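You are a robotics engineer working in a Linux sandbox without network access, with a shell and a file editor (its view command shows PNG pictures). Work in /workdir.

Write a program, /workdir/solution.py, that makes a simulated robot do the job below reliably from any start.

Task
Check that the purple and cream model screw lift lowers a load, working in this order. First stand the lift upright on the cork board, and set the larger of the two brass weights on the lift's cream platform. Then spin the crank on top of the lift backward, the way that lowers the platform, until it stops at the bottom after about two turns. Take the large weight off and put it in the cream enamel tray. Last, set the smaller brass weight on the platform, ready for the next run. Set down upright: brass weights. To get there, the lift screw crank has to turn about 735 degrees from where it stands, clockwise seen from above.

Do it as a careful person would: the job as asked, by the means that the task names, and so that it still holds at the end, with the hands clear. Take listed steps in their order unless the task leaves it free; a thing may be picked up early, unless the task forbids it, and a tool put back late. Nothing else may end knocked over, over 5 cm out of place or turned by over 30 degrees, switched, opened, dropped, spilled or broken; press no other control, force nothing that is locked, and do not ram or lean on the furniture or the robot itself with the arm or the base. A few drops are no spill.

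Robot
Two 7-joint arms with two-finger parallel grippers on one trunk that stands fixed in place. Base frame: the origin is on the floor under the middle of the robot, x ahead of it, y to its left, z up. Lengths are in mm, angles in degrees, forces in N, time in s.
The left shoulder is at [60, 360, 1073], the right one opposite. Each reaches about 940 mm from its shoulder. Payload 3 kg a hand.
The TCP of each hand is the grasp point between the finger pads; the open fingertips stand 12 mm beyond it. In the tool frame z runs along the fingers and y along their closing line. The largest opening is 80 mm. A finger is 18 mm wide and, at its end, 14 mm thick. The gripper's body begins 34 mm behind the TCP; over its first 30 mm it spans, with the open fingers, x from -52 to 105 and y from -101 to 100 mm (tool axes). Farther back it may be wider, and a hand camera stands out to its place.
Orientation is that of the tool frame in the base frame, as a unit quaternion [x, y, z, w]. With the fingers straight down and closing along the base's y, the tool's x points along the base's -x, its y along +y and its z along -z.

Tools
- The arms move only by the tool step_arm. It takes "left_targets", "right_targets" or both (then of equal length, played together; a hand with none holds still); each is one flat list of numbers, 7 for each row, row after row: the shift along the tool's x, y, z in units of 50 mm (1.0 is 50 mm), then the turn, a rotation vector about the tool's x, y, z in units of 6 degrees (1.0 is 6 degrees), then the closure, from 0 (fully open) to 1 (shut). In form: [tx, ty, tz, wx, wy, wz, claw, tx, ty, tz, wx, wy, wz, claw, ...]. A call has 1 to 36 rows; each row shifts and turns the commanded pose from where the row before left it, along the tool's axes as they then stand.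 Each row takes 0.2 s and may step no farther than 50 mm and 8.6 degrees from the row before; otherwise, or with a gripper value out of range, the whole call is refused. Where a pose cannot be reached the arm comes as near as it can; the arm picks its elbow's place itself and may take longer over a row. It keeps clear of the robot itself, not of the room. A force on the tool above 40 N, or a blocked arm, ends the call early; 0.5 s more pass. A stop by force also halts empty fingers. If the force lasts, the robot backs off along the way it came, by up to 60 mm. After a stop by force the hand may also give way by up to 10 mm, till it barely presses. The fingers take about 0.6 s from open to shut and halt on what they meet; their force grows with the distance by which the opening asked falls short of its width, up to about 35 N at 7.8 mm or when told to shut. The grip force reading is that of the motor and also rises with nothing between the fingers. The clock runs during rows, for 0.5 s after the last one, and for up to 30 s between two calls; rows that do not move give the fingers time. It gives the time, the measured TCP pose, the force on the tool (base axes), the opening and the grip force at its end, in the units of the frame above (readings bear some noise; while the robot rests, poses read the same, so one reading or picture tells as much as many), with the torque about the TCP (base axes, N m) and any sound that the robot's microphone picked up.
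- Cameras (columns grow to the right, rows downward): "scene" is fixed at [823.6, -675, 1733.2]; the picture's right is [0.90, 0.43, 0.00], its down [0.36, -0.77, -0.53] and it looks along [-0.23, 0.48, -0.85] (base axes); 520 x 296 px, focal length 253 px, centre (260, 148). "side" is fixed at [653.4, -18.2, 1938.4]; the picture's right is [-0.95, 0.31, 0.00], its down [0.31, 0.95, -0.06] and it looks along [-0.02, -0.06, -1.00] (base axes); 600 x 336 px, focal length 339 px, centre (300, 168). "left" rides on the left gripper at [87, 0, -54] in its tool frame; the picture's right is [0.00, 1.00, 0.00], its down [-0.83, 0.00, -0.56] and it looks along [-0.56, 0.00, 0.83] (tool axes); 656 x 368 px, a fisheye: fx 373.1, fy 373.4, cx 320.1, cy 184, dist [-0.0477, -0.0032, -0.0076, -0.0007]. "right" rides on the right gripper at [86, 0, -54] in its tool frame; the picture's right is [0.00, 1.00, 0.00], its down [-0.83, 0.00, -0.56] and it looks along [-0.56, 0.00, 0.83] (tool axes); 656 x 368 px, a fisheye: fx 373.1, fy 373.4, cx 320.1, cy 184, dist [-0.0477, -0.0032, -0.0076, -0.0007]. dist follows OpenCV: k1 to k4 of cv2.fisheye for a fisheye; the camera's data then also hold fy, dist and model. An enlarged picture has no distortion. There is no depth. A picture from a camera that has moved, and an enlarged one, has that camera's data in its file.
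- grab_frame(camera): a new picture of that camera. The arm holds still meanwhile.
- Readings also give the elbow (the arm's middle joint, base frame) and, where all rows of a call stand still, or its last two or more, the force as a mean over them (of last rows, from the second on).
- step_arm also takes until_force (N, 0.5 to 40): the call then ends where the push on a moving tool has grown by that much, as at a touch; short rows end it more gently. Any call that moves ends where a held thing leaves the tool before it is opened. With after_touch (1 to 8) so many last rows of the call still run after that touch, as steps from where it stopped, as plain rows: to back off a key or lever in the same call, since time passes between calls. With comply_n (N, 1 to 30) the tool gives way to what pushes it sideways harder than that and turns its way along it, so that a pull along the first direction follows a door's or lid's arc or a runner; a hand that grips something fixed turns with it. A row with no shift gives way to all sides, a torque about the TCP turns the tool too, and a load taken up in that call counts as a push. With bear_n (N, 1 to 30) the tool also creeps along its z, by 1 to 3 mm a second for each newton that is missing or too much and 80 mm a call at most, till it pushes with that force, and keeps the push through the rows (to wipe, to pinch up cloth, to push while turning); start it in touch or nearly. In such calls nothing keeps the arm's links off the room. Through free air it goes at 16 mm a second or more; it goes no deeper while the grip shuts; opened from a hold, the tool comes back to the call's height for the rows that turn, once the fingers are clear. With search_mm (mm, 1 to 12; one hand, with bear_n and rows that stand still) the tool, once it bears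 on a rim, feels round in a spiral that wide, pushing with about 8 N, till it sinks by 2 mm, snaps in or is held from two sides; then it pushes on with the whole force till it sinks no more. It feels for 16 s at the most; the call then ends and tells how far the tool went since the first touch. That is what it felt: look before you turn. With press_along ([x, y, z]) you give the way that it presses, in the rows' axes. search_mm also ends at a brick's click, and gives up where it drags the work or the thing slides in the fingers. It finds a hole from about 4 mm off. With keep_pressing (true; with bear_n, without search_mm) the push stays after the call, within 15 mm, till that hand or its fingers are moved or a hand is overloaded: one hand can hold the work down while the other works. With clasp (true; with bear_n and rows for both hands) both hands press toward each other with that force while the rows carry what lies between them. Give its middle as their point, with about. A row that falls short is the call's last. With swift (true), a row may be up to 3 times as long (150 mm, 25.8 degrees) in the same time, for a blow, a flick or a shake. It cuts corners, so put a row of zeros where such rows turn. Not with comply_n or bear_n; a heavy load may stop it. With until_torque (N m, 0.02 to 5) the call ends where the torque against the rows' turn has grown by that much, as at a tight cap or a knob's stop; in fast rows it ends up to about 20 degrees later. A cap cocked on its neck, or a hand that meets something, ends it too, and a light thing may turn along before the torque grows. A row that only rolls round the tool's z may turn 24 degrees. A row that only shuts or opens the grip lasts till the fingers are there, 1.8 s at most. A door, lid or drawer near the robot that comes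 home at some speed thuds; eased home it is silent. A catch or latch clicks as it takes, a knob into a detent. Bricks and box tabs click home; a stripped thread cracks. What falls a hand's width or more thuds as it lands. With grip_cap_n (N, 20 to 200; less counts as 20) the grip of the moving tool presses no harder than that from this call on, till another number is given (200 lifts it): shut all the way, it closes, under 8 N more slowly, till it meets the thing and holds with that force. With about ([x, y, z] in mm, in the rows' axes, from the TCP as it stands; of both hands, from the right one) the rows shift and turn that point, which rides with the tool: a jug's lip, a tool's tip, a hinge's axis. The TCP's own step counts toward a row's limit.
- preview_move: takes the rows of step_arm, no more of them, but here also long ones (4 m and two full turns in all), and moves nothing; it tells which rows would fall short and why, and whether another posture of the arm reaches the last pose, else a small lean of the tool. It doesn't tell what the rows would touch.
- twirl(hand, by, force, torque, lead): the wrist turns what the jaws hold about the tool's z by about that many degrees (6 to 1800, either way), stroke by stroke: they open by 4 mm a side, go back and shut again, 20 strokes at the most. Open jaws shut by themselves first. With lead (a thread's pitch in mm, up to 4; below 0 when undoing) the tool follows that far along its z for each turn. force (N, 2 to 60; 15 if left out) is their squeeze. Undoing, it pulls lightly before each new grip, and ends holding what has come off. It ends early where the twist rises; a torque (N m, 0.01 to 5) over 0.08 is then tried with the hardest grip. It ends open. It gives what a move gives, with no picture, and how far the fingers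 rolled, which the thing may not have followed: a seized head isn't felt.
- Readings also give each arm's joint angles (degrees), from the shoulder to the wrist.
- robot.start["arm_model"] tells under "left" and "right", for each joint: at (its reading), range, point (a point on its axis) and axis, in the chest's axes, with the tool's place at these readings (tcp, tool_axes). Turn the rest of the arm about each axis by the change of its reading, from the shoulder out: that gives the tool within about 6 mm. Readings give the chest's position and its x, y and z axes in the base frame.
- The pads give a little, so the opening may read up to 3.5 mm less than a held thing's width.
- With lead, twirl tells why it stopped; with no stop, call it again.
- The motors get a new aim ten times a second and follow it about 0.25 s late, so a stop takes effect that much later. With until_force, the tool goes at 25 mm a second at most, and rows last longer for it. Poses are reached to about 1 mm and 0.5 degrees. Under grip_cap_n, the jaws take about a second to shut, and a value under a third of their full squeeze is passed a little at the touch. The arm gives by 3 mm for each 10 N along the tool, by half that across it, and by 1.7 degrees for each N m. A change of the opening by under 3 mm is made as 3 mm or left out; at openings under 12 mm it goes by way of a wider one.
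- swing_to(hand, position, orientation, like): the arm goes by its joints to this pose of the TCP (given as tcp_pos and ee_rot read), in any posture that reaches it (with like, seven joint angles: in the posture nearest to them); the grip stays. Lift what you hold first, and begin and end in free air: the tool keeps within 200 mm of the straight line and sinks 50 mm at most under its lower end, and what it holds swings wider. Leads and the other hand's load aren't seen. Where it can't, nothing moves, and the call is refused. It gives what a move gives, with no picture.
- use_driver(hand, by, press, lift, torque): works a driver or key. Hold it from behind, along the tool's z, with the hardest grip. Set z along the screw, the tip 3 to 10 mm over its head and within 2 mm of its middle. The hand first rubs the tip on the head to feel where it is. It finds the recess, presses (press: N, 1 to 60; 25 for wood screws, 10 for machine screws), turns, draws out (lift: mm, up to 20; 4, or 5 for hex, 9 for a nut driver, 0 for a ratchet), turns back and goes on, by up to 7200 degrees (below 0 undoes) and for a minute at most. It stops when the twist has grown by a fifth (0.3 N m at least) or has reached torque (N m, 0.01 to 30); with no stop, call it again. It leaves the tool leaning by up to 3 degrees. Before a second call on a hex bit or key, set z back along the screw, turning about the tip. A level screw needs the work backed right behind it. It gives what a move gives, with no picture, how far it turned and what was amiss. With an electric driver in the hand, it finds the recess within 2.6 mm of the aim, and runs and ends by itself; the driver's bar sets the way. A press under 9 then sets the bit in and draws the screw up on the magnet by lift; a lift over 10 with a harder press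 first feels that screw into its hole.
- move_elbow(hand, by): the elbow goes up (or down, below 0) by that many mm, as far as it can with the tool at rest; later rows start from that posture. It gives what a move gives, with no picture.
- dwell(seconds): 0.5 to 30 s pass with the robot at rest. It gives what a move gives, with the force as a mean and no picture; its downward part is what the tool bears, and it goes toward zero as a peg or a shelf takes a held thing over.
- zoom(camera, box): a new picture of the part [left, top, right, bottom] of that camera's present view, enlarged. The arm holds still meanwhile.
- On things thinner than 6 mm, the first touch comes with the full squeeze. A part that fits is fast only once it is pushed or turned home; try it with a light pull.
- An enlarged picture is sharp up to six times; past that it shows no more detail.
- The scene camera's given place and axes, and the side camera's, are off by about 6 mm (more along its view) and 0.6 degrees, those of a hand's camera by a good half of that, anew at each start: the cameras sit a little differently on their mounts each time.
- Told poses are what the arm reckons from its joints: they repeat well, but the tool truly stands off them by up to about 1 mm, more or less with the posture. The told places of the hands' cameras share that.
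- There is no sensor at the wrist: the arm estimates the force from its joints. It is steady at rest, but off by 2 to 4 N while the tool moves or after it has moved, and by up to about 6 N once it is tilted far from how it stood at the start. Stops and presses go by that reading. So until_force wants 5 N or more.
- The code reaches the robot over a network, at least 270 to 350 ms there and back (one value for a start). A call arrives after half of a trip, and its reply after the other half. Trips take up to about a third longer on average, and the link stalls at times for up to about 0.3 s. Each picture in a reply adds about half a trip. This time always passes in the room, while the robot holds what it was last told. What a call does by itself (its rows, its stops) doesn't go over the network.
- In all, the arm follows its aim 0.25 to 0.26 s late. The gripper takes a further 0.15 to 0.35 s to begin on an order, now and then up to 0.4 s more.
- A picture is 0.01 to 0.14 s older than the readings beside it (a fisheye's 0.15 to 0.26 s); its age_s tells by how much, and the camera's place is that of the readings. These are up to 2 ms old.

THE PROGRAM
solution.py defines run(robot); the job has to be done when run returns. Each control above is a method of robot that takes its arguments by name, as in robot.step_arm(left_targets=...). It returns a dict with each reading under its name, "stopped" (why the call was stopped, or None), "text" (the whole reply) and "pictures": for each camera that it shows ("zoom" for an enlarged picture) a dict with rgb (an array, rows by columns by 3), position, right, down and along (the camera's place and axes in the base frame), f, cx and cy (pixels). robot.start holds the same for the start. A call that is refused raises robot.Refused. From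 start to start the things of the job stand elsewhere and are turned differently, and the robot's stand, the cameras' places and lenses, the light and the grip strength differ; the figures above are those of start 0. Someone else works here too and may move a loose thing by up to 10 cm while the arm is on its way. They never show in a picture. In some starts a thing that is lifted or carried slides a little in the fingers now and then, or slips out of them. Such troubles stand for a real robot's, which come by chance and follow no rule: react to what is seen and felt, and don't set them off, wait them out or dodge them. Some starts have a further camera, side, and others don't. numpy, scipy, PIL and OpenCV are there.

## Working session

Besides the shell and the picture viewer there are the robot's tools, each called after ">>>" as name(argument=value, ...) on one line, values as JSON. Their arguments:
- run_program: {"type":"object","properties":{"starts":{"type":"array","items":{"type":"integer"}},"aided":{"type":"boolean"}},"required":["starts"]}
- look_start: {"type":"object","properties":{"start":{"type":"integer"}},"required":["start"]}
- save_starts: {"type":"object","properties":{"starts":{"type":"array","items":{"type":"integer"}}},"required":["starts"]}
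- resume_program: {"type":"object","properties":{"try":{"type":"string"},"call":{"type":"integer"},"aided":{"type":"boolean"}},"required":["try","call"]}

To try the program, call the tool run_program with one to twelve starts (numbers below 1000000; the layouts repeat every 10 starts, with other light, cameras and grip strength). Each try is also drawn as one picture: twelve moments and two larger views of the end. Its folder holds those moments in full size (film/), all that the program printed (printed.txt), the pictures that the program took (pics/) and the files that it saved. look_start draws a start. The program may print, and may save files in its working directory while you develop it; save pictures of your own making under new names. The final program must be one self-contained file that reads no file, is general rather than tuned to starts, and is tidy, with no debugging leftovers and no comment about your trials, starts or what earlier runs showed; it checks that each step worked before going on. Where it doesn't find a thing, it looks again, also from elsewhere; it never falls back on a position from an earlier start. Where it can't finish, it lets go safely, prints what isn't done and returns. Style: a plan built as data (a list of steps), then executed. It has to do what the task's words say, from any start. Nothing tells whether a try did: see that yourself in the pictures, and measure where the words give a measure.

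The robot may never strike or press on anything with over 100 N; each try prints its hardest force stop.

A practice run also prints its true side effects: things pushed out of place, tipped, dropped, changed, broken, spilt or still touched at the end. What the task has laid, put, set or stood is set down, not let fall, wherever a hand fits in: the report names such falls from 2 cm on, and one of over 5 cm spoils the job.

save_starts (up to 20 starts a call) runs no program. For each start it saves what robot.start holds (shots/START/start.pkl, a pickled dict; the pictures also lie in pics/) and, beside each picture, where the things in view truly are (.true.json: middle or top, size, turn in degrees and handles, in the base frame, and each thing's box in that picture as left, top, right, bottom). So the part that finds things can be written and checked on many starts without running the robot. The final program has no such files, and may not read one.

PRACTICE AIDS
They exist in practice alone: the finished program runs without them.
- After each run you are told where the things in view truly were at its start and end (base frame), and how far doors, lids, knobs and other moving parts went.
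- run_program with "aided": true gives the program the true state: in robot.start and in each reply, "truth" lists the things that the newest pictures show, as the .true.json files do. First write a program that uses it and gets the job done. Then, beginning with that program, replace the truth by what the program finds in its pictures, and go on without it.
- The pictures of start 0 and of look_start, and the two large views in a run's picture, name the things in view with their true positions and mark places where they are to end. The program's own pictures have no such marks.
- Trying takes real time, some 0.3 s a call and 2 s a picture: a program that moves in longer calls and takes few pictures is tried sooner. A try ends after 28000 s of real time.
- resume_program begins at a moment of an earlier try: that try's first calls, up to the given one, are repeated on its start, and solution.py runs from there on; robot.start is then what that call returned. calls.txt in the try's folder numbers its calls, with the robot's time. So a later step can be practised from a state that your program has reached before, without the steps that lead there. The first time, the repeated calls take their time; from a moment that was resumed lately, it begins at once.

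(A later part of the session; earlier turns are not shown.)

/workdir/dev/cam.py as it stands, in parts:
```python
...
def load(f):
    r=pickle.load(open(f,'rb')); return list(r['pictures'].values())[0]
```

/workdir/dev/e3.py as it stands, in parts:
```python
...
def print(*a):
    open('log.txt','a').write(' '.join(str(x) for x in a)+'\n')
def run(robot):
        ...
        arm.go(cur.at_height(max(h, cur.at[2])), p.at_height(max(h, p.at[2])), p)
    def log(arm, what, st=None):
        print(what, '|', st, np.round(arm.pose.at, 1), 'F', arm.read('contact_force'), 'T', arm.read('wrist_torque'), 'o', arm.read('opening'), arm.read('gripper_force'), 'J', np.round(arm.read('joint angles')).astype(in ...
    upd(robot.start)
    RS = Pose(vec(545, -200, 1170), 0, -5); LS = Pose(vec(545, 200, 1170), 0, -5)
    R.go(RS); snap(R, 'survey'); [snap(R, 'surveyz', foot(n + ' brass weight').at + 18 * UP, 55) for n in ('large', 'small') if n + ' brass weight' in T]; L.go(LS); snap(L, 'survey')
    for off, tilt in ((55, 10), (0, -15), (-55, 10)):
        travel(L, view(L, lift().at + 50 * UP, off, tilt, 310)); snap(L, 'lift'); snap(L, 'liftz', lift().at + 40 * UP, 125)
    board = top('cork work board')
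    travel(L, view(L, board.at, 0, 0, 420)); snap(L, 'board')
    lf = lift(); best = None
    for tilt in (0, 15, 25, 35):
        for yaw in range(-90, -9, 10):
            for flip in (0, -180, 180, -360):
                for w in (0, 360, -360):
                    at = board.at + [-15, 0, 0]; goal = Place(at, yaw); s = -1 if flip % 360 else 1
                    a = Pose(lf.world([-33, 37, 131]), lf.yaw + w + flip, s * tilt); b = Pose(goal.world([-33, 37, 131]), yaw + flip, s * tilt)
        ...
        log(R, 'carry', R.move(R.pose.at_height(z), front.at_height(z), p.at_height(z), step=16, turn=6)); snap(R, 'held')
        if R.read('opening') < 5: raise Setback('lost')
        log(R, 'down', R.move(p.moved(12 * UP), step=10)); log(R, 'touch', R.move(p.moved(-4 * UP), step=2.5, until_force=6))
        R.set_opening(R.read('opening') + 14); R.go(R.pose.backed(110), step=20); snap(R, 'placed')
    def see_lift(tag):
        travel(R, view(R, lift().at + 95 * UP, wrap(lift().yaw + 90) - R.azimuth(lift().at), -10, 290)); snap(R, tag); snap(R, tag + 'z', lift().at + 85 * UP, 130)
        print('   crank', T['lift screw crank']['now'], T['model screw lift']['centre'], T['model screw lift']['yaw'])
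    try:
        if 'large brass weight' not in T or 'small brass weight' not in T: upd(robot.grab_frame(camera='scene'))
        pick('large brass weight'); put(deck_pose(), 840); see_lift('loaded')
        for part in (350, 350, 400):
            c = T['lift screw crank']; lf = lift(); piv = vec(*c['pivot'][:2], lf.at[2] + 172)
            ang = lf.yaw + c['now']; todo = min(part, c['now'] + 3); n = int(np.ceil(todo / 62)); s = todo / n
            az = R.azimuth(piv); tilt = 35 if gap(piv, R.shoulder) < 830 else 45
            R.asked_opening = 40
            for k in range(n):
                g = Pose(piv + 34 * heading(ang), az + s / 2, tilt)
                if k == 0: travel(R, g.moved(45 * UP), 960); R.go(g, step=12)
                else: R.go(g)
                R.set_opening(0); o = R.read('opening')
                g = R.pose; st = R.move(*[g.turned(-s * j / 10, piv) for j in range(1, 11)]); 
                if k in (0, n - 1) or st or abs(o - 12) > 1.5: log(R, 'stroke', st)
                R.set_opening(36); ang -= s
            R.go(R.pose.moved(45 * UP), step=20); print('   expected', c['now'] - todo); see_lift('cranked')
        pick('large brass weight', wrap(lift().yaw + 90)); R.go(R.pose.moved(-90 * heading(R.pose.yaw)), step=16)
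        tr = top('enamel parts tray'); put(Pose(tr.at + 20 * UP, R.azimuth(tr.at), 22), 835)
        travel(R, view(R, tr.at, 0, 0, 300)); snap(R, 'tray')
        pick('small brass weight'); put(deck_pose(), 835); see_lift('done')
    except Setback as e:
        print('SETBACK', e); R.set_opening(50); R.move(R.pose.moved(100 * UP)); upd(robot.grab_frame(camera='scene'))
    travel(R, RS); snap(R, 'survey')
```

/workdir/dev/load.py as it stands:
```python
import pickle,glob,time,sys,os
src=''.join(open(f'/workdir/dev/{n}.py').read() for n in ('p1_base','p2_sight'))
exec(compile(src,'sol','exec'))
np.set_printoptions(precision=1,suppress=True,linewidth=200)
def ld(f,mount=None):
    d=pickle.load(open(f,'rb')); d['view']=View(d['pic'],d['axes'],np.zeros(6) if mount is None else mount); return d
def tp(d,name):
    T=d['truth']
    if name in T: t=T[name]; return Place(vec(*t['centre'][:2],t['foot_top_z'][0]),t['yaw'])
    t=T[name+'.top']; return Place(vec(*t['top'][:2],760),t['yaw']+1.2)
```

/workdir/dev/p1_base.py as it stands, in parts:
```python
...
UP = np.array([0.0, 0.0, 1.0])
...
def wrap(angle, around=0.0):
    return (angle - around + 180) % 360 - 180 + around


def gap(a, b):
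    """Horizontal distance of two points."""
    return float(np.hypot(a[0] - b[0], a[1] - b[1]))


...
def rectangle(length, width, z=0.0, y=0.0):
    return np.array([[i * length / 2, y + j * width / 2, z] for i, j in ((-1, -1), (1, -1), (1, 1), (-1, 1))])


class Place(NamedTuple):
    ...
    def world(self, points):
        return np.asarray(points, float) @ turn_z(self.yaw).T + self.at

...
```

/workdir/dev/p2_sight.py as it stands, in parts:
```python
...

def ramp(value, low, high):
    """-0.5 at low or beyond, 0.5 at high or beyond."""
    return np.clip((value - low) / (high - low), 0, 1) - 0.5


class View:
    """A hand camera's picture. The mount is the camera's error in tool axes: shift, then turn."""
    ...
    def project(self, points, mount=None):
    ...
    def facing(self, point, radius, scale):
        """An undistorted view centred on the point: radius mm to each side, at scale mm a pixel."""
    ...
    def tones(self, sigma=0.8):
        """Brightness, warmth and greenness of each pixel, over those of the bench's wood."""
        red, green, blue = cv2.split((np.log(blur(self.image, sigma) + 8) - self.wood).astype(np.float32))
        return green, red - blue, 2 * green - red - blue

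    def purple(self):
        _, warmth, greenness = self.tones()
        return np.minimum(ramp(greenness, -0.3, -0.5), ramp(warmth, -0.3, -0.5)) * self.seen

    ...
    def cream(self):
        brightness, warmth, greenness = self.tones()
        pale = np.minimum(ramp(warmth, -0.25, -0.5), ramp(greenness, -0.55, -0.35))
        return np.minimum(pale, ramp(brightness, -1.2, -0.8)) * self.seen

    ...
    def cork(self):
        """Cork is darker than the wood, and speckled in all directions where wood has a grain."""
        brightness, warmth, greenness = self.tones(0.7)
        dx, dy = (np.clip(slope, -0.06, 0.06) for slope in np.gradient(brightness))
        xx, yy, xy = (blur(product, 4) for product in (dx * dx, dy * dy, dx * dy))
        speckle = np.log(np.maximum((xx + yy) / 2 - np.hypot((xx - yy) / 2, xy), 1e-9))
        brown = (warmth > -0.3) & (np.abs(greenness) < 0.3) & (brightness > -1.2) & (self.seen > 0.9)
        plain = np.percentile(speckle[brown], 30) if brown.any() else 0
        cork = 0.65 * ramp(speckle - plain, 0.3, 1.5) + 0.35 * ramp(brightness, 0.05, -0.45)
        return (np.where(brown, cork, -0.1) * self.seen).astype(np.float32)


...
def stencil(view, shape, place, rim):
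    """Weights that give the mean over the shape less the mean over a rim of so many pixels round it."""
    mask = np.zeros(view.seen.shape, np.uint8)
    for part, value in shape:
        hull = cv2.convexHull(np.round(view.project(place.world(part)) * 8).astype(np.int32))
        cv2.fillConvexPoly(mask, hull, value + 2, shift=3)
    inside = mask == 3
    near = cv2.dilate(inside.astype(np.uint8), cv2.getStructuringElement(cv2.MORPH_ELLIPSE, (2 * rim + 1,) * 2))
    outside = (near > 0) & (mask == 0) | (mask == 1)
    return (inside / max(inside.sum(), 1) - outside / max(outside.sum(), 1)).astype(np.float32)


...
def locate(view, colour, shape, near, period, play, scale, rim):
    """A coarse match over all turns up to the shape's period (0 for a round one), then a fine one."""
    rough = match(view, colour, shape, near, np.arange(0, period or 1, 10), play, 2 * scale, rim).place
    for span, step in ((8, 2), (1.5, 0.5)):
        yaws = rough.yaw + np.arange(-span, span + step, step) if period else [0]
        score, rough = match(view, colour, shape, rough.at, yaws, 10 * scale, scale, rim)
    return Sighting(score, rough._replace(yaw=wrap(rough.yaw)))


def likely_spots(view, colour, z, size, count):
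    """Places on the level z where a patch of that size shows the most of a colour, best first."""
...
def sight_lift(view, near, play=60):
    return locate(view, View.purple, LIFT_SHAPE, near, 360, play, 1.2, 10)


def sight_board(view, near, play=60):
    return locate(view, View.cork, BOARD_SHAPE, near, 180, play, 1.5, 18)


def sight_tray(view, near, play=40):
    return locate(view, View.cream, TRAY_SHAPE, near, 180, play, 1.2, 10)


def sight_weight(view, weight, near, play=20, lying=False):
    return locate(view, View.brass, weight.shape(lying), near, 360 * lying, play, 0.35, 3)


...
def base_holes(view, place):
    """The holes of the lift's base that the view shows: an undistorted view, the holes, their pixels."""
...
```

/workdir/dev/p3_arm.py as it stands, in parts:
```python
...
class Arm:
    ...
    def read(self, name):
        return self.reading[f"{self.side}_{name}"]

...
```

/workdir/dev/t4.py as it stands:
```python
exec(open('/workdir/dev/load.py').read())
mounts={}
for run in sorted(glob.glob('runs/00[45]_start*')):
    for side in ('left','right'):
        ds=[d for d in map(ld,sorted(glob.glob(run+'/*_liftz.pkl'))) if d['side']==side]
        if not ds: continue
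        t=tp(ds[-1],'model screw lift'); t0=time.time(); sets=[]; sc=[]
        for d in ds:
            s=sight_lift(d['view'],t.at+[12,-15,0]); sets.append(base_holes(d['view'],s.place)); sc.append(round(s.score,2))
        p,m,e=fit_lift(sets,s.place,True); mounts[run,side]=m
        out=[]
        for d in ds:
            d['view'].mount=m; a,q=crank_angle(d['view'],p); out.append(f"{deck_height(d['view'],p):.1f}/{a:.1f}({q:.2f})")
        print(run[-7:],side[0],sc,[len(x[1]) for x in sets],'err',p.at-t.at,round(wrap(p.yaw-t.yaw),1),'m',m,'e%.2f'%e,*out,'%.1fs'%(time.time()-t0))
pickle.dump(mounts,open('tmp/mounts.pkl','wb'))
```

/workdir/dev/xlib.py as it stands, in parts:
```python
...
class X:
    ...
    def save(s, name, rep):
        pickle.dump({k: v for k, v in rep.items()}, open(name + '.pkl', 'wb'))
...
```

View /workdir/tmp/a.png

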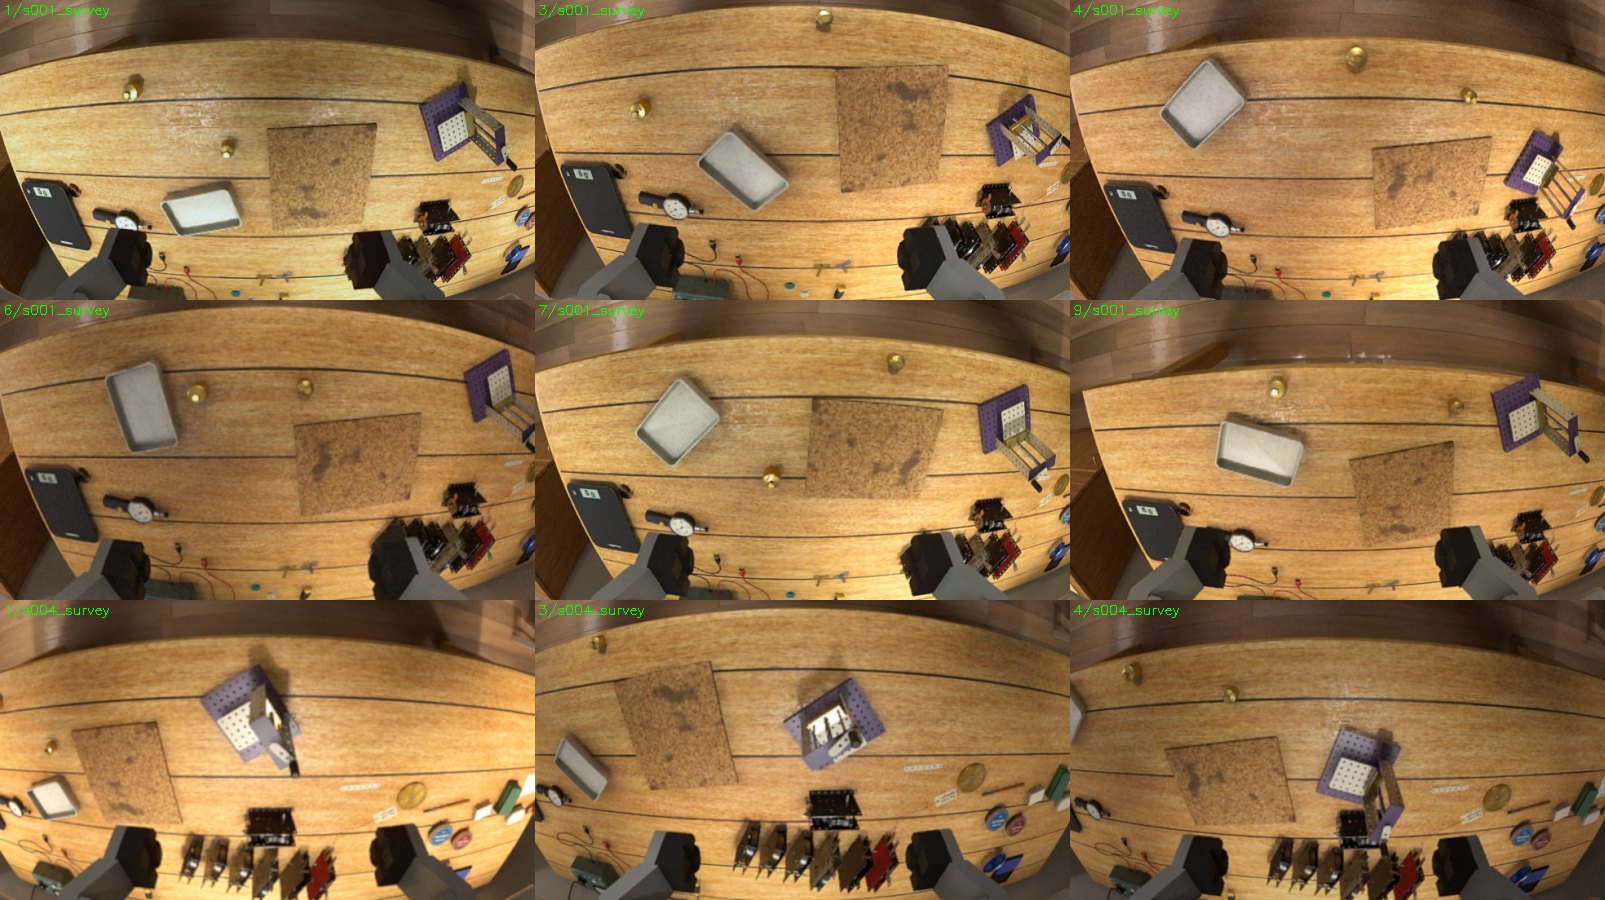

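View /workdir/start0/pics/000_scene.png

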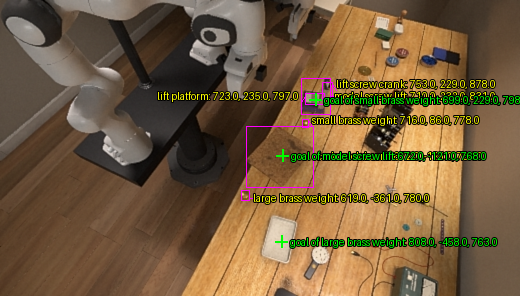

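```bash
cd /workdir && cat > dev/t5.py <<'E'
exec(open('/workdir/dev/load.py').read())
mounts=pickle.load(open('tmp/mounts.pkl','rb'))
for run in sorted(glob.glob('runs/00[45]_start*')):
    ds=[ld(f) for f in sorted(glob.glob(run+'/*_survey.pkl'))[:2]]
    for d in ds:
        if not (run[-7:],d['side']) in (('_start2','right'),('_start5','left')): d['view'].mount=mounts.get((run,d['side']),np.zeros(6))
    R,L=ds[0]['view'],ds[1]['view']; d=ds[1]; t0=time.time(); out=[run[-7:]]
    def rep(name,ss,t,period):
        ss=sorted(ss,key=lambda s:-s.score)
        if not ss: return f'{name} NONE'
        s=ss[0]
        return f"{name} {s.score:.2f}/{ss[1].score if len(ss)>1 else 0:.2f} e{(s.place.at-t.at)[:2]} {((s.place.yaw-t.yaw+period/2)%period-period/2) if period else 0:.1f}"
    out.append(rep('lift',[sight_lift(L,p) for p in likely_spots(L,View.purple,760,120,2)],tp(d,'model screw lift'),360))
    for v in (R,L): out.append(rep('board',[sight_board(v,p,90) for p in likely_spots(v,View.cork,760,200,2)],tp(d,'cork work board'),180))
    out.append(rep('tray',[sight_tray(R,p) for p in likely_spots(R,View.cream,760,100,3)],tp(d,'enamel parts tray'),180))
    print(*out,'%.1fs'%(time.time()-t0))
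    t0=time.time()
    spots=likely_spots(R,View.brass,775,28,5); o=[]
    for p in spots:
        a,b=[sight_weight(R,w,p-15*UP) for w in (LARGE,SMALL)]
        tl,ts=tp(d,'large brass weight'),tp(d,'small brass weight')
        who='L' if gap(p,tl.at)<30 else 'S' if gap(p,ts.at)<30 else '-'
        e=(a.place.at-tl.at if who=='L' else b.place.at-ts.at if who=='S' else p)[:2]
        o.append(f'{who} {a.score:.2f}/{b.score:.2f} {e}')
    print('      ',*o,'%.1fs'%(time.time()-t0))
E
python dev/t5.py
```

```text
_start2 lift 0.84/0.28 e[ 1.3 -2.8] 0.0 board 0.46/0.21 e[-24.8 -39.1] -88.7 board 0.34/0.19 e[-27.7 -36.3] 16.8 tray 0.90/0.44 e[-6.5 -6.1] 0.0 1.0s
       - 0.47/0.46 [856. 484.] L 0.59/0.45 [-7.8 -4.5] - 0.46/0.47 [892. 480.] S 0.41/0.66 [-6.  -5.9] - 0.47/0.46 [876. 516.] 0.3s
_start1 lift 0.28/0.00 e[ 2.9 -2.7] 0.0 board 0.46/0.27 e[-32.3  -4.3] -89.5 board 0.44/0.33 e[-29.2   1.7] -89.0 tray 0.83/0.35 e[ 2.6 -1.4] 2.0 0.9s
       - 0.51/0.45 [816. 500.] - 0.50/0.45 [860. 516.] L 0.68/0.43 [-1.4  0.5] - 0.51/0.45 [824. 536.] S 0.42/0.68 [-2.6 -0.6] 0.3s
start10 lift 0.56/0.23 e[-0.5 -0.6] -0.5 board 0.44/0.10 e[ 9.4 31.9] 81.0 board 0.40/0.15 e[ 9.8 35. ] 82.5 tray 0.86/0.51 e[-0.  -6.4] 3.3 0.9s
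       L 0.75/0.50 [-1.9 -0.3] - 0.49/0.42 [864. 556.] - 0.48/0.47 [904. 556.] - 0.48/0.47 [884. 524.] - 0.29/0.34 [760. 252.] 0.3s
_start3 lift 0.52/0.00 e[1.5 0. ] 0.0 board 0.51/0.21 e[-26.   -2.4] 89.0 board 0.50/0.43 e[-27.7  -5.5] 89.0 tray 0.89/0.46 e[ 1.9 -4. ] -0.5 0.9s
       - 0.51/0.43 [780. 540.] L 0.77/0.40 [-0.5 -0. ] - 0.28/0.40 [664. 256.] - 0.51/0.43 [816. 556.] S 0.45/0.71 [ 0.9 -0.7] 0.3s
_start4 lift 0.52/0.30 e[ 0.8 -2.7] 0.5 board 0.36/0.18 e[-15.3 -38.5] -87.2 board 0.39/0.36 e[244.5 158.5] -19.7 tray 0.91/0.42 e[ 1.8 -3. ] 0.3 1.0s
       L 0.79/0.41 [-0.6 -1.9] - 0.34/0.40 [776. 316.] S 0.56/0.84 [-1.8 -1.8] - 0.38/0.36 [812. 548.] - 0.49/0.45 [852. 556.] 0.3s
_start5 lift 0.59/0.27 e[6.3 4. ] 0.0 board 0.47/0.25 e[-31.1   3.4] -88.7 board 0.41/0.37 e[-27.5   7.4] -87.7 tray 0.91/0.45 e[-3.9 -3.3] 0.5 1.0s
       L 0.73/0.45 [-4.3  0. ] S 0.46/0.69 [-4.7  0.9] - 0.12/0.12 [920.  80.] - 0.17/0.20 [508. 256.] - 0.14/0.18 [504. -16.] 0.3s
_start6 lift 0.72/0.22 e[ 2.2 -0.2] 0.0 board 0.39/0.29 e[ -3.9 -42.1] -84.0 board 0.41/0.39 e[ 14.7 -36.5] 85.0 tray 0.92/0.47 e[-0.2 -2.5] -0.5 1.0s
       - 0.45/0.41 [784. 536.] L 0.60/0.51 [-1.1 -1.1] S 0.47/0.74 [-0.  -1.6] - 0.23/0.32 [616. 300.] - 0.45/0.41 [816. 556.] 0.3s
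_start7 lift 0.58/0.00 e[1.5 0.2] 0.0 board 0.57/0.30 e[-5.6 -8.8] -1.0 board 0.46/0.41 e[ 3.5 35.5] -89.5 tray 0.91/0.46 e[-0.2 -0.7] 0.5 0.8s
       - 0.42/0.39 [812. 556.] - 0.48/0.45 [856. 556.] L 0.67/0.37 [-1.7 -0.7] S 0.47/0.70 [-0.7 -1.4] - 0.28/0.38 [700. 256.] 0.3s
_start8 lift 0.64/0.27 e[ 0.4 -1.5] 0.0 board 0.53/0.27 e[-7.6 -1.8] -0.5 board 0.40/0.40 e[256.8 218. ] -30.0 tray 0.87/0.30 e[-4.  -0.8] -1.5 0.9s
       - 0.59/0.57 [852. 500.] L 0.76/0.39 [-2.4 -0.6] - 0.37/0.43 [712. 356.] S 0.40/0.64 [-3.7 -0.3] - 0.21/0.28 [828. 536.] 0.3s
_start9 lift 0.70/0.00 e[ 2.4 -0. ] -0.5 board 0.51/0.30 e[-31.2  -1.2] 89.3 board 0.49/0.21 e[-27.8  -0.7] -88.7 tray 0.88/0.44 e[ 3.7 -1.6] -0.5 0.8s
       L 0.71/0.49 [-1.4  0.1] S 0.50/0.75 [-2.1 -1.8] - 0.34/0.47 [632. 220.] - 0.41/0.45 [ 560. -408.] - 0.37/0.29 [556. 408.] 0.3s
```

```bash
cd /workdir && cat > dev/t6.py <<'E'
exec(open('/workdir/dev/load.py').read())
from PIL import Image
mounts=pickle.load(open('tmp/mounts.pkl','rb'))
ims=[]
for run in ['runs/005_start1','runs/005_start6','runs/005_start9','runs/005_start4']:
    d=ld(sorted(glob.glob(run+'/*_survey.pkl'))[0],mounts[run,'right']); v=d['view']
    print({k:x for k,x in d['truth'].items() if 'cork' in k or 'tray' in k})
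    t=tp(d,'cork work board'); c=v.facing(t.at,260,1.5); s=sight_board(v,t.at,90)
    im=c.image.astype(np.uint8).copy(); m=cv2.cvtColor(((c.cork()+.5)*255).astype(np.uint8),cv2.COLOR_GRAY2RGB)
    for I in (im,):
      for p,col in ((t,(0,255,0)),(s.place,(0,0,255))):
        cv2.polylines(I,[c.project(p.world(rectangle(*BOARD_SIZE,8))).round().astype(np.int32)],True,col,1)
    ims.append(np.vstack([im,m]))
Image.fromarray(np.hstack(ims)).save('tmp/a.png')
E
python dev/t6.py
```

```text
{'cork work board.top': {'name': 'cork work board', 'top': [796.0, -77.0, 768.0], 'size': [220.0, 180.0], 'yaw': 3.0}, 'enamel parts tray.top': {'name': 'enamel parts tray', 'top': [863.0, -316.0, 763.0], 'size': [136.0, 86.0], 'yaw': -77.0}, 'cork work board': {'name': 'cork work board', 'centre': [796.0, -77.0, 764.0], 'size': [240.0, 200.0, 8.0], 'yaw': 4.0, 'tilt': 0, 'foot_top_z': [760.0, 768.0]}, 'enamel parts tray': {'name': 'enamel parts tray', 'centre': [863.0, -316.0, 772.0], 'size': [150.0, 100.0, 25.0], 'yaw': -75.0, 'tilt': 0, 'foot_top_z': [760.0, 785.0]}}
{'cork work board.top': {'name': 'cork work board', 'top': [760.0, -13.0, 768.0], 'size': [220.0, 180.0], 'yaw': -84.0}, 'enamel parts tray.top': {'name': 'enamel parts tray', 'top': [636.0, -398.0, 763.0], 'size': [136.0, 86.0], 'yaw': -173.0}, 'enamel parts tray': {'name': 'enamel parts tray', 'centre': [636.0, -398.0, 772.0], 'size': [150.0, 100.0, 25.0], 'yaw': -171.0, 'tilt': 0, 'foot_top_z': [760.0, 785.0]}, 'cork work board': {'name': 'cork work board', 'centre': [760.0, -13.0, 764.0], 'size': [240.0, 200.0, 8.0], 'yaw': -83.0, 'tilt': 0, 'foot_top_z': [760.0, 768.0]}}
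{'cork work board.top': {'name': 'cork work board', 'top': [847.0, -45.0, 768.0], 'size': [220.0, 180.0], 'yaw': 11.0}, 'enamel parts tray.top': {'name': 'enamel parts tray', 'top': [728.0, -329.0, 763.0], 'size': [136.0, 86.0], 'yaw': 70.0}, 'enamel parts tray': {'name': 'enamel parts tray', 'centre': [728.0, -329.0, 772.0], 'size': [150.0, 100.0, 25.0], 'yaw': 72.0, 'tilt': 0, 'foot_top_z': [760.0, 785.0]}}
{'cork work board.top': {'name': 'cork work board', 'top': [808.0, 2.0, 768.0], 'size': [220.0, 180.0], 'yaw': -85.0}, 'enamel parts tray.top': {'name': 'enamel parts tray', 'top': [630.0, -424.0, 763.0], 'size': [136.0, 86.0], 'yaw': 126.0}}
```

View /workdir/tmp/a.png

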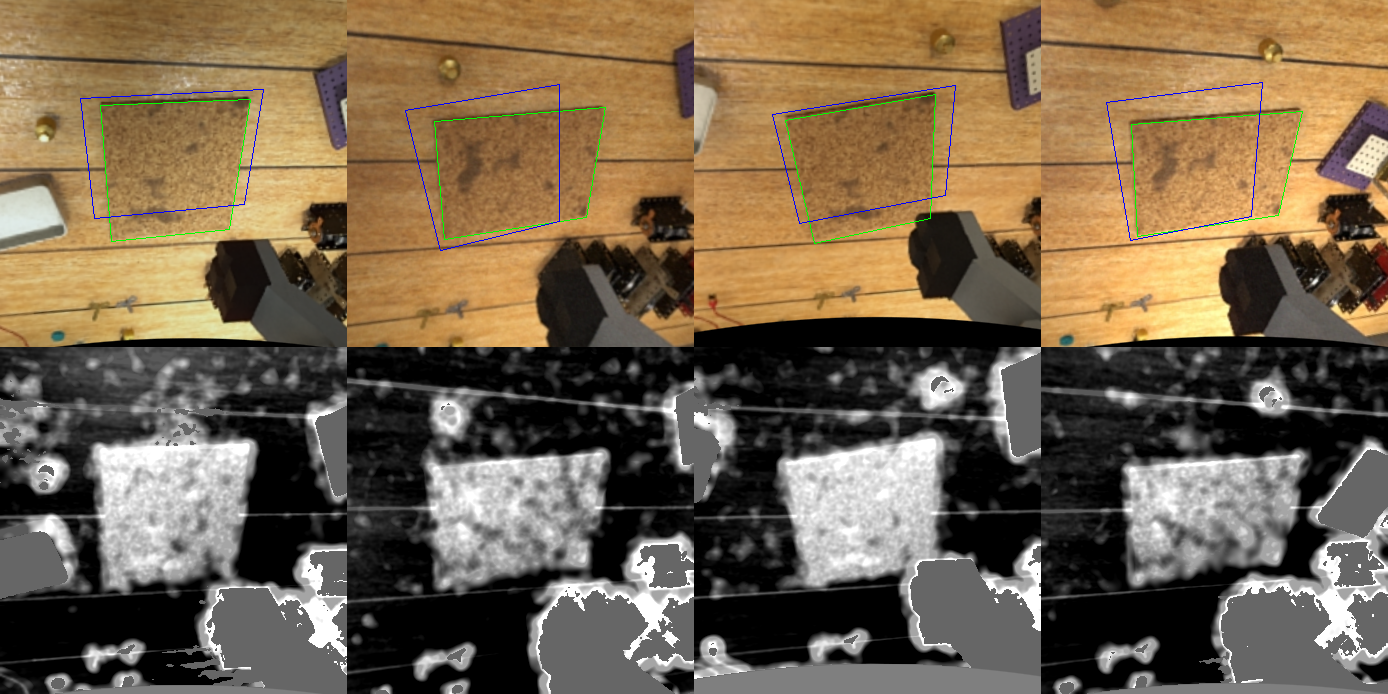

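```bash
cd /workdir && cat > dev/t7.py <<'E'
exec(open('/workdir/dev/load.py').read())
from PIL import Image
rows=[]
for run,side in (('runs/004_start2','right'),('runs/005_start5','left')):
    ds=[d for d in map(ld,sorted(glob.glob(run+'/*_liftz.pkl'))) if d['side']==side]; ims=[]
    for d in ds:
        t=tp(d,'model screw lift'); s=sight_lift(d['view'],t.at+[12,-15,0]); c,h,px=base_holes(d['view'],s.place)
        print(s.place.at-t.at,wrap(s.place.yaw-t.yaw))
        im=c.image.astype(np.uint8).copy()
        for q,e in zip(px,c.project(s.place.world(h))):
            cv2.line(im,tuple(q.round().astype(int)),tuple(e.round().astype(int)),(255,0,0),1); cv2.circle(im,tuple(q.round().astype(int)),2,(0,255,0),-1)
        cv2.polylines(im,[c.project(s.place.world(rectangle(*BASE_SIZE,13))).round().astype(np.int32)],True,(0,0,255),1)
        ims.append(im)
    rows.append(np.hstack(ims))
Image.fromarray(np.vstack(rows)).save('tmp/a.png')
E
python dev/t7.py
```

```text
[-1.9 -7.8  0. ] 0.0
[-3.9 -3.9  0. ] 1.0
[ 3.4 -4.   0. ] 0.0
[ 6.8 10.4  0. ] -1.0
[6.5 2.7 0. ] -0.5
[ 8.  -7.5  0. ] -1.0
```

View /workdir/tmp/a.png

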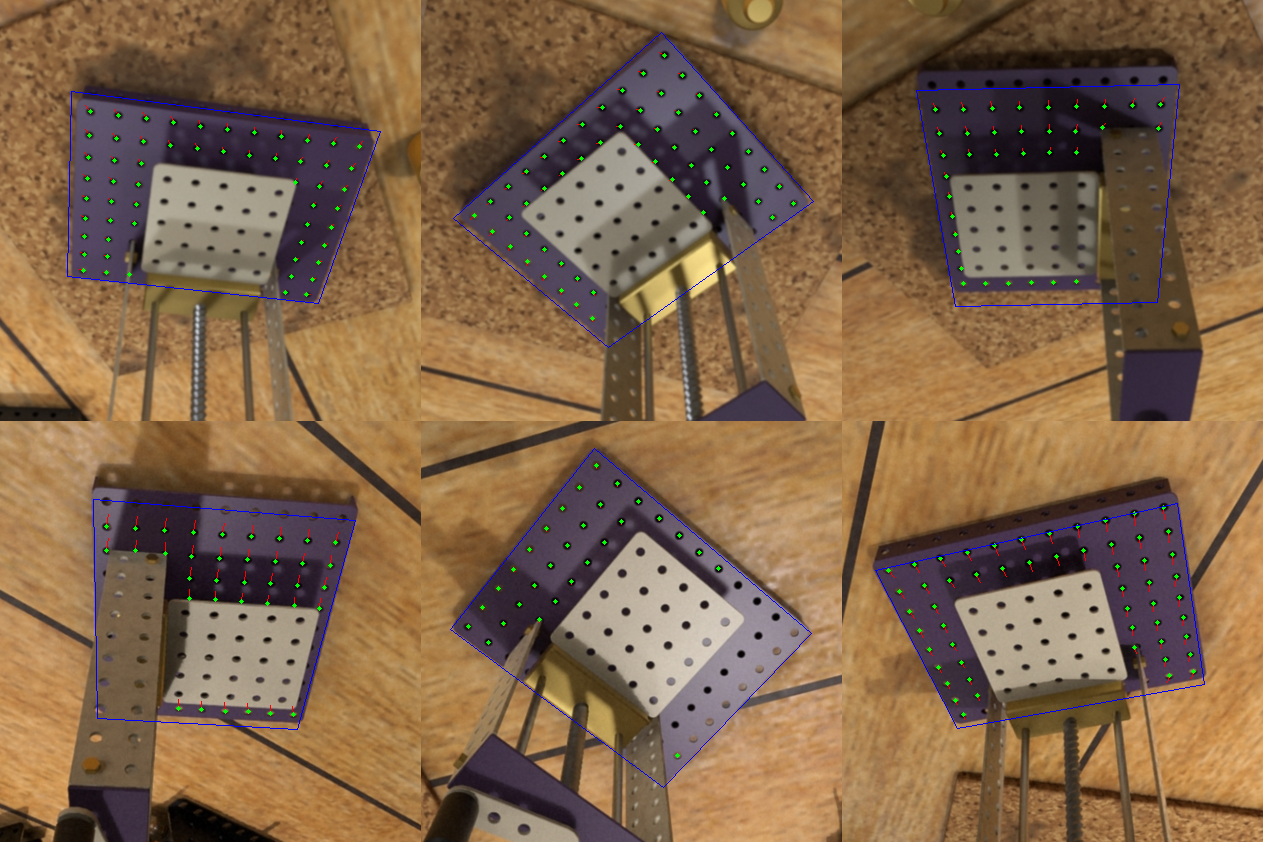

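```bash
cd /workdir && cat > dev/t8.py <<'E'
exec(open('/workdir/dev/load.py').read())
from PIL import Image
ims=[]
for run,side,k in (('runs/004_start2','right',2),('runs/005_start5','left',1),('runs/005_start5','left',2),('runs/005_start1','left',1),('runs/005_start3','left',1),('runs/005_start10','left',1)):
    d=[d for d in map(ld,sorted(glob.glob(run+'/*_liftz.pkl'))) if d['side']==side][k]
    c=d['view'].facing(tp(d,'model screw lift').at+40*UP,130,1.0); b,w,g=c.tones()
    print(np.exp(c.wood)-8)
    f=lambda x,lo,hi: cv2.applyColorMap((np.clip((x-lo)/(hi-lo),0,1)*255).astype(np.uint8),cv2.COLORMAP_TURBO)[...,::-1]
    ims.append(np.vstack([c.image.astype(np.uint8),f(w,-1.5,.5),f(g,-1,.3),f(c.purple(),-.5,.5)]))
Image.fromarray(np.hstack(ims)).save('tmp/a.png')
E
python dev/t8.py
```

```text
[160. 119.  72.]
[172. 130.  79.]
[183. 138.  83.]
[192. 145.  86.]
[139. 104.  63.]
[153. 117.  69.]
```

View /workdir/tmp/a.png

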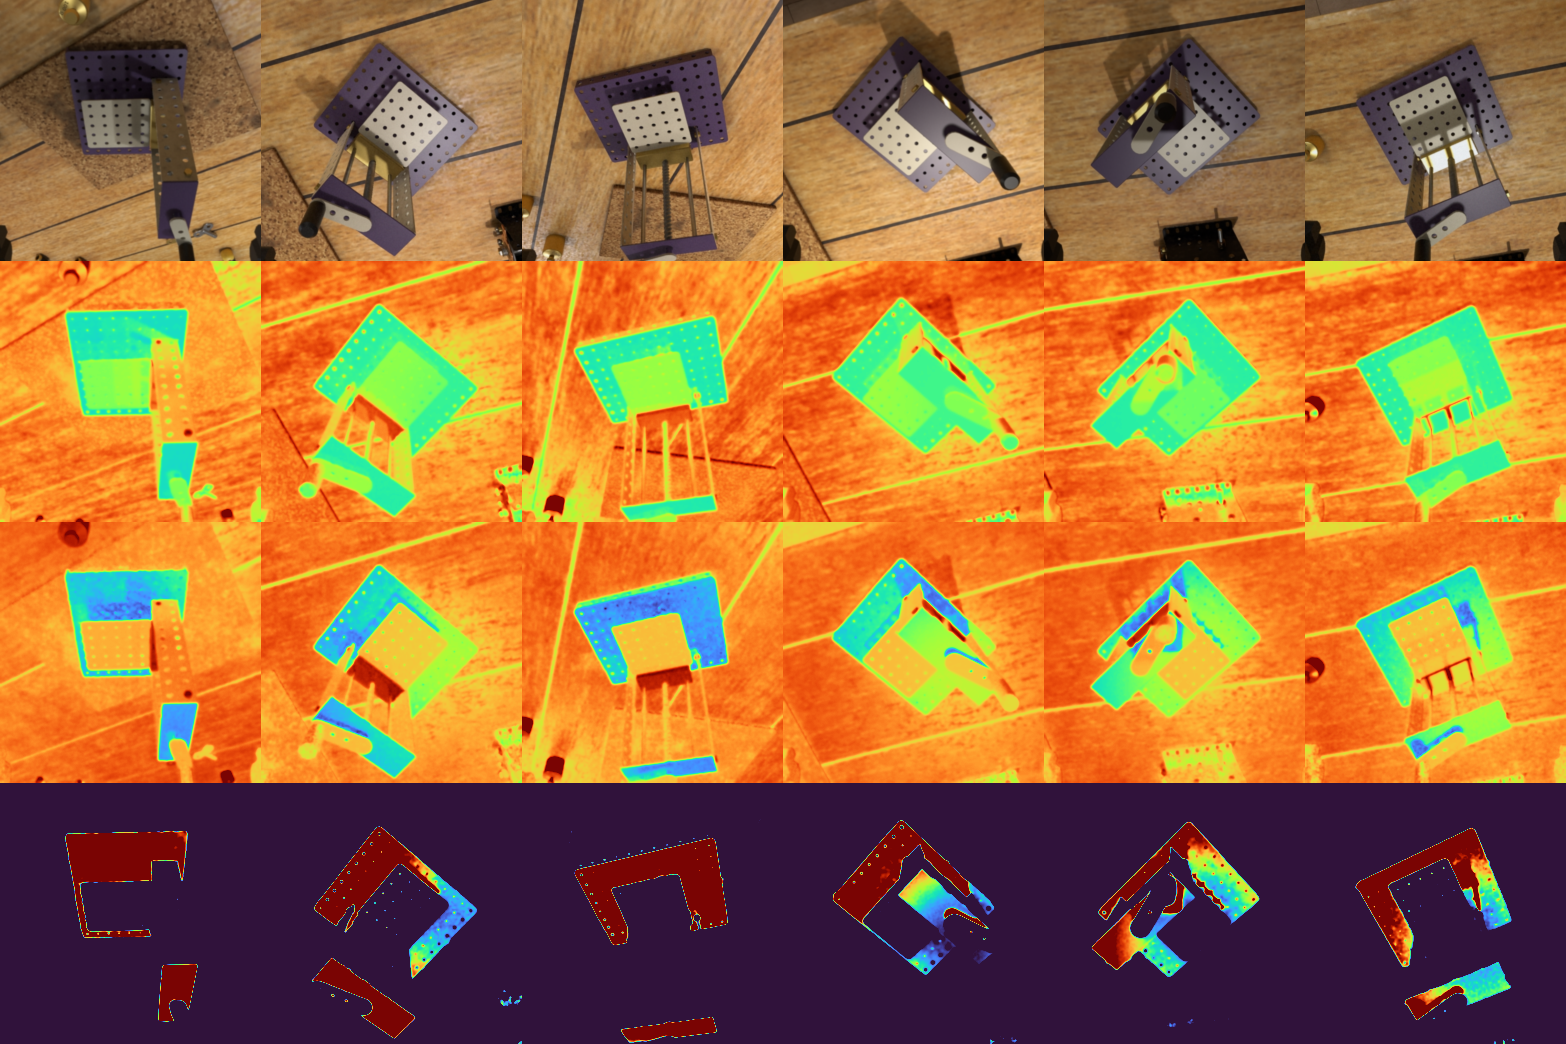

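```bash
cd /workdir && python - <<'E'
import re
s=open('dev/p2_sight.py').read()
s=s.replace("np.minimum(ramp(greenness, -0.3, -0.5), ramp(warmth, -0.3, -0.5)) * self.seen","np.minimum(ramp(greenness, -0.17, -0.29), ramp(warmth, 0.25, 0.05)) * self.seen")
s=s.replace("ramp(greenness, -0.55, -0.35))","ramp(greenness, -0.29, -0.17))")
s=s.replace("""        speckle = np.log(np.maximum((xx + yy) / 2 - np.hypot((xx - yy) / 2, xy), 1e-9))
""","""        speckle = np.log(np.maximum((xx + yy) / 2 - np.hypot((xx - yy) / 2, xy), 1e-9))
        speckle = cv2.erode(speckle, disc(4))
""")
s=s.replace("""def ramp(value""","""def disc(radius):
    return cv2.getStructuringElement(cv2.MORPH_ELLIPSE, (2 * radius + 1,) * 2)


def ramp(value""")
s=s.replace("cv2.getStructuringElement(cv2.MORPH_ELLIPSE, (2 * rim + 1,) * 2))","disc(rim))")
s=s.replace("play, 2 * scale, rim).place","play, scale, rim).place")
s=s.replace("near, 180, play, 1.5, 18)","near, 180, play, 1.5, 24)")
open('dev/p2_sight.py','w').write(s)
E
python dev/t4.py; python dev/t5.py | grep lift
```

```text
_start2 l [0.79, 0.82, 0.83] [59, 52, 49] err [ 0.6 -0.5  0.4] -0.5 m [-0.5 -2.4  7.6 -0.  -0.1  0.3] e0.40 38.0/7.0(0.90) 38.7/14.5(0.96) 38.2/14.0(0.85) 1.2s
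_start2 r [0.91, 0.89, 0.83] [56, 58, 45] err [-0.9 -0.8 -1.1] -0.3 m [-0.2  0.1 -3.6 -0.2 -0.2  0. ] e0.36 38.2/9.0(0.84) 37.7/14.5(0.92) 38.2/17.0(1.06) 1.2s
_start1 l [0.84, 0.84, 0.81] [47, 42, 39] err [ 0.6  0.2 -0.3] 0.3 m [-0.7 -0.9 -1.7 -0.1 -0.1  0.1] e0.35 38.0/17.5(0.82) 39.0/16.5(1.01) 38.2/14.5(1.12) 1.1s
_start1 r [0.92, 0.87, 0.83] [55, 55, 45] err [ 1.  -0.2 -1.3] 0.1 m [ 6.   4.7 -5.  -0.1 -0.  -0. ] e0.27 38.0/9.0(0.85) 38.7/11.5(0.89) 38.2/13.0(0.90) 1.1s
start10 l [0.84, 0.85, 0.81] [62, 54, 49] err [-0.1  0.  -0.3] 0.0 m [ 3.1 -0.6 -6.5 -0.1 -0.3  0. ] e0.42 38.2/8.5(1.02) 38.7/14.5(1.05) 37.7/13.5(1.00) 1.2s
start10 r [0.93, 0.9, 0.89] [59, 54, 51] err [-0.3 -0.1 -1.6] -0.4 m [0.1 0.6 0.2 0.2 0.  0.1] e0.31 38.0/7.5(0.98) 40.7/12.5(0.89) 38.5/11.5(0.62) 1.2s
_start3 l [0.87, 0.82, 0.86] [43, 42, 46] err [ 0.1  0.4 -0.4] 0.4 m [ 1.3 -2.2 -1.3  0.1  0.   0.2] e0.35 38.5/17.5(1.04) 38.7/13.0(0.77) 37.7/13.5(1.13) 1.2s
_start3 r [0.97, 0.9, 0.88] [55, 51, 48] err [ 0.  -0.2 -1.1] -0.4 m [-3.2  0.7  0.4 -0.  -0.  -0.2] e0.34 37.7/7.0(0.92) 38.7/11.5(1.00) 37.7/14.0(0.92) 1.2s
_start4 l [0.95, 0.86, 0.87] [56, 47, 42] err [ 0.4 -1.2  0.3] -0.2 m [ 3.3  0.3 -1.2 -0.1 -0.  -0.1] e0.34 37.7/10.0(0.81) 38.7/14.5(0.85) 38.0/15.0(1.08) 1.2s
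_start4 r [0.95, 0.94, 0.91] [62, 56, 49] err [ 0.9 -1.7 -0.2] 0.2 m [ 3.1 -0.3  0.1  0.1 -0.1  0.1] e0.38 38.2/9.0(0.99) 38.5/11.5(0.84) 38.0/12.5(0.87) 1.2s
_start5 l [0.83, 0.88, 0.92] [49, 47, 54] err [-0.2  0.4 -1.2] -0.4 m [ 3.5 -3.3  3.   0.2  0.1  0. ] e0.41 38.0/15.0(1.12) 38.7/14.0(1.09) 38.0/10.0(0.86) 1.2s
_start6 l [0.92, 0.89, 0.9] [58, 47, 44] err [ 1.   0.2 -0.3] -0.2 m [ 3.2 -0.9  1.8  0.2  0.1  0. ] e0.38 38.5/7.0(0.87) 38.7/12.5(0.94) 37.7/14.5(0.95) 1.2s
_start6 r [0.89, 0.87, 0.9] [60, 59, 49] err [ 1.2 -1.  -1.2] 0.2 m [-2.   0.5  6.  -0.1  0.1  0.3] e0.43 37.7/7.0(0.87) 39.0/11.5(0.90) 38.0/13.0(0.83) 1.2s
_start7 l [0.93, 0.86, 0.86] [55, 47, 50] err [ 0.9  0.5 -0.2] -0.2 m [ 5.7  1.7 -4.5 -0.2  0.1 -0.2] e0.36 38.2/8.5(0.90) 37.7/13.0(1.00) 37.7/16.5(0.97) 1.2s
_start7 r [0.95, 0.91, 0.9] [60, 53, 49] err [ 0.4  0.4 -2.1] 0.0 m [-0.5 -1.   2.3  0.1 -0.   0.1] e0.26 38.0/10.5(1.14) 38.7/13.0(1.01) 38.0/12.5(0.83) 1.2s
_start8 l [0.86, 0.88, 0.83] [58, 53, 44] err [-0.2 -0.5 -0. ] -0.1 m [-1.   1.1 -3.6 -0.2 -0.4  0. ] e0.28 38.0/10.5(1.20) 38.7/14.0(0.97) 38.0/14.0(0.97) 1.1s
_start8 r [0.94, 0.9, 0.89] [61, 55, 44] err [ 0.   0.8 -1.2] -0.2 m [-2.4  2.2  4.1 -0.2 -0.1  0. ] e0.36 38.0/7.0(0.78) 38.7/12.0(0.92) 38.0/13.0(0.87) 1.2s
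_start9 l [0.88, 0.82, 0.8] [48, 42, 46] err [-0.1  1.5  0.3] -0.4 m [-1.2 -1.2  2.9 -0.  -0.1  0.3] e0.42 38.2/15.5(0.77) 38.7/16.0(0.99) 38.2/17.0(1.08) 1.2s
_start9 r [0.92, 0.91, 0.86] [60, 55, 46] err [-0.2  0.7 -0.5] -0.0 m [ 0.8 -0.5 -2.6 -0.  -0.2  0. ] e0.24 37.7/7.5(0.80) 38.5/11.0(0.82) 38.0/13.5(0.93) 1.2s
_start2 lift 0.92/0.34 e[ 0.  -2.3] -0.5 board 0.54/0.19 e[-11.3 -11.7] -1.7 board 0.37/0.15 e[-34.2 -15.2] 21.3 tray 0.86/0.40 e[-5.2 -5.8] 0.0 2.0s
_start1 lift 0.36/0.33 e[351.6 347.9] -24.5 board 0.56/0.28 e[-9.  -3.4] 0.5 board 0.47/0.43 e[-7.8  1.3] -1.0 tray 0.82/0.33 e[ 2.6 -1.4] 2.0 1.9s
start10 lift 0.91/0.19 e[-1.8 -1.9] 0.5 board 0.55/0.16 e[-1.8 -0.3] -1.0 board 0.49/0.16 e[-3.6  3. ] -1.5 tray 0.83/0.38 e[-0.9 -5.3] 1.8 1.9s
_start3 lift 0.84/0.19 e[-1.3 -0.8] 1.0 board 0.62/0.23 e[-0.6 -3. ] 0.0 board 0.58/0.49 e[-1.3  0.6] -0.5 tray 0.89/0.44 e[ 1.9 -4. ] -0.5 1.9s
_start4 lift 0.31/0.23 e[154.7  41.8] 116.5 board 0.54/0.21 e[-5.5 -4. ] 0.3 board 0.50/0.40 e[-4.7 -1.4] -0.7 tray 0.89/0.34 e[ 1.8 -3.4] 0.3 2.0s
_start5 lift 0.89/0.26 e[4.8 4.7] 0.0 board 0.56/0.25 e[-4.4 -1.1] -0.7 board 0.51/0.47 e[-0.1  7.2] 0.3 tray 0.78/0.39 e[-3.8 -2.6] 0.5 1.9s
_start6 lift 0.89/0.20 e[ 0.2 -0.8] 0.0 board 0.54/0.26 e[-1.5 -3.4] 0.0 board 0.57/0.46 e[-2.1  2.2] 0.0 tray 0.81/0.36 e[-0.2 -2.5] -0.5 1.9s
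_start7 lift 0.91/0.36 e[ 0.3 -0.6] 0.0 board 0.65/0.31 e[-3.4 -4.4] -1.0 board 0.47/0.45 e[ 5.8 29.9] 89.5 tray 0.87/0.39 e[-0.3 -0. ] -0.5 1.8s
_start8 lift 0.92/0.14 e[-1.  -1.4] -0.5 board 0.59/0.26 e[-8. -2.] 1.0 board 0.51/0.44 e[-9.7  3.7] -1.5 tray 0.86/0.69 e[-4.1 -0.8] 0.0 1.8s
_start9 lift 0.84/0.22 e[0.6 0.6] 0.0 board 0.60/0.31 e[-7.3 -3.1] -1.2 board 0.54/0.20 e[-5.3  6.9] 0.3 tray 0.80/0.35 e[ 3.5 -1.5] -0.5 1.7s
```

```bash
cd /workdir && cat > dev/t9.py <<'E'
exec(open('/workdir/dev/load.py').read())
from PIL import Image
ims=[]
f=lambda x,lo,hi: cv2.applyColorMap((np.clip((x-lo)/(hi-lo),0,1)*255).astype(np.uint8),cv2.COLORMAP_TURBO)[...,::-1]
for run in ('runs/005_start1','runs/005_start4'):
    d=ld(sorted(glob.glob(run+'/*_survey.pkl'))[1]); v=d['view']; b,w,g=v.tones()
    print(likely_spots(v,View.purple,760,120,4),tp(d,'model screw lift'),np.exp(v.wood)-8)
    ims.append(np.vstack([v.image.astype(np.uint8),f(g,-1,.3),f(v.purple(),-.5,.5)]))
Image.fromarray(np.hstack(ims)).save('tmp/a.png')
E
python dev/t9.py
```

```text
[array([1016.,  556.,  760.]), array([1012., -120.,  760.]), array([648., 172., 760.]), array([924., 204., 760.])] Place(at=array([661., 183., 760.]), yaw=31.0) [219. 163.  95.]
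[array([ 468., -152.,  760.]), array([920., 284., 760.]), array([1016., -680.,  760.]), array([748., 248., 760.])] Place(at=array([762., 252., 760.]), yaw=-19.0) [145. 107.  62.]
```

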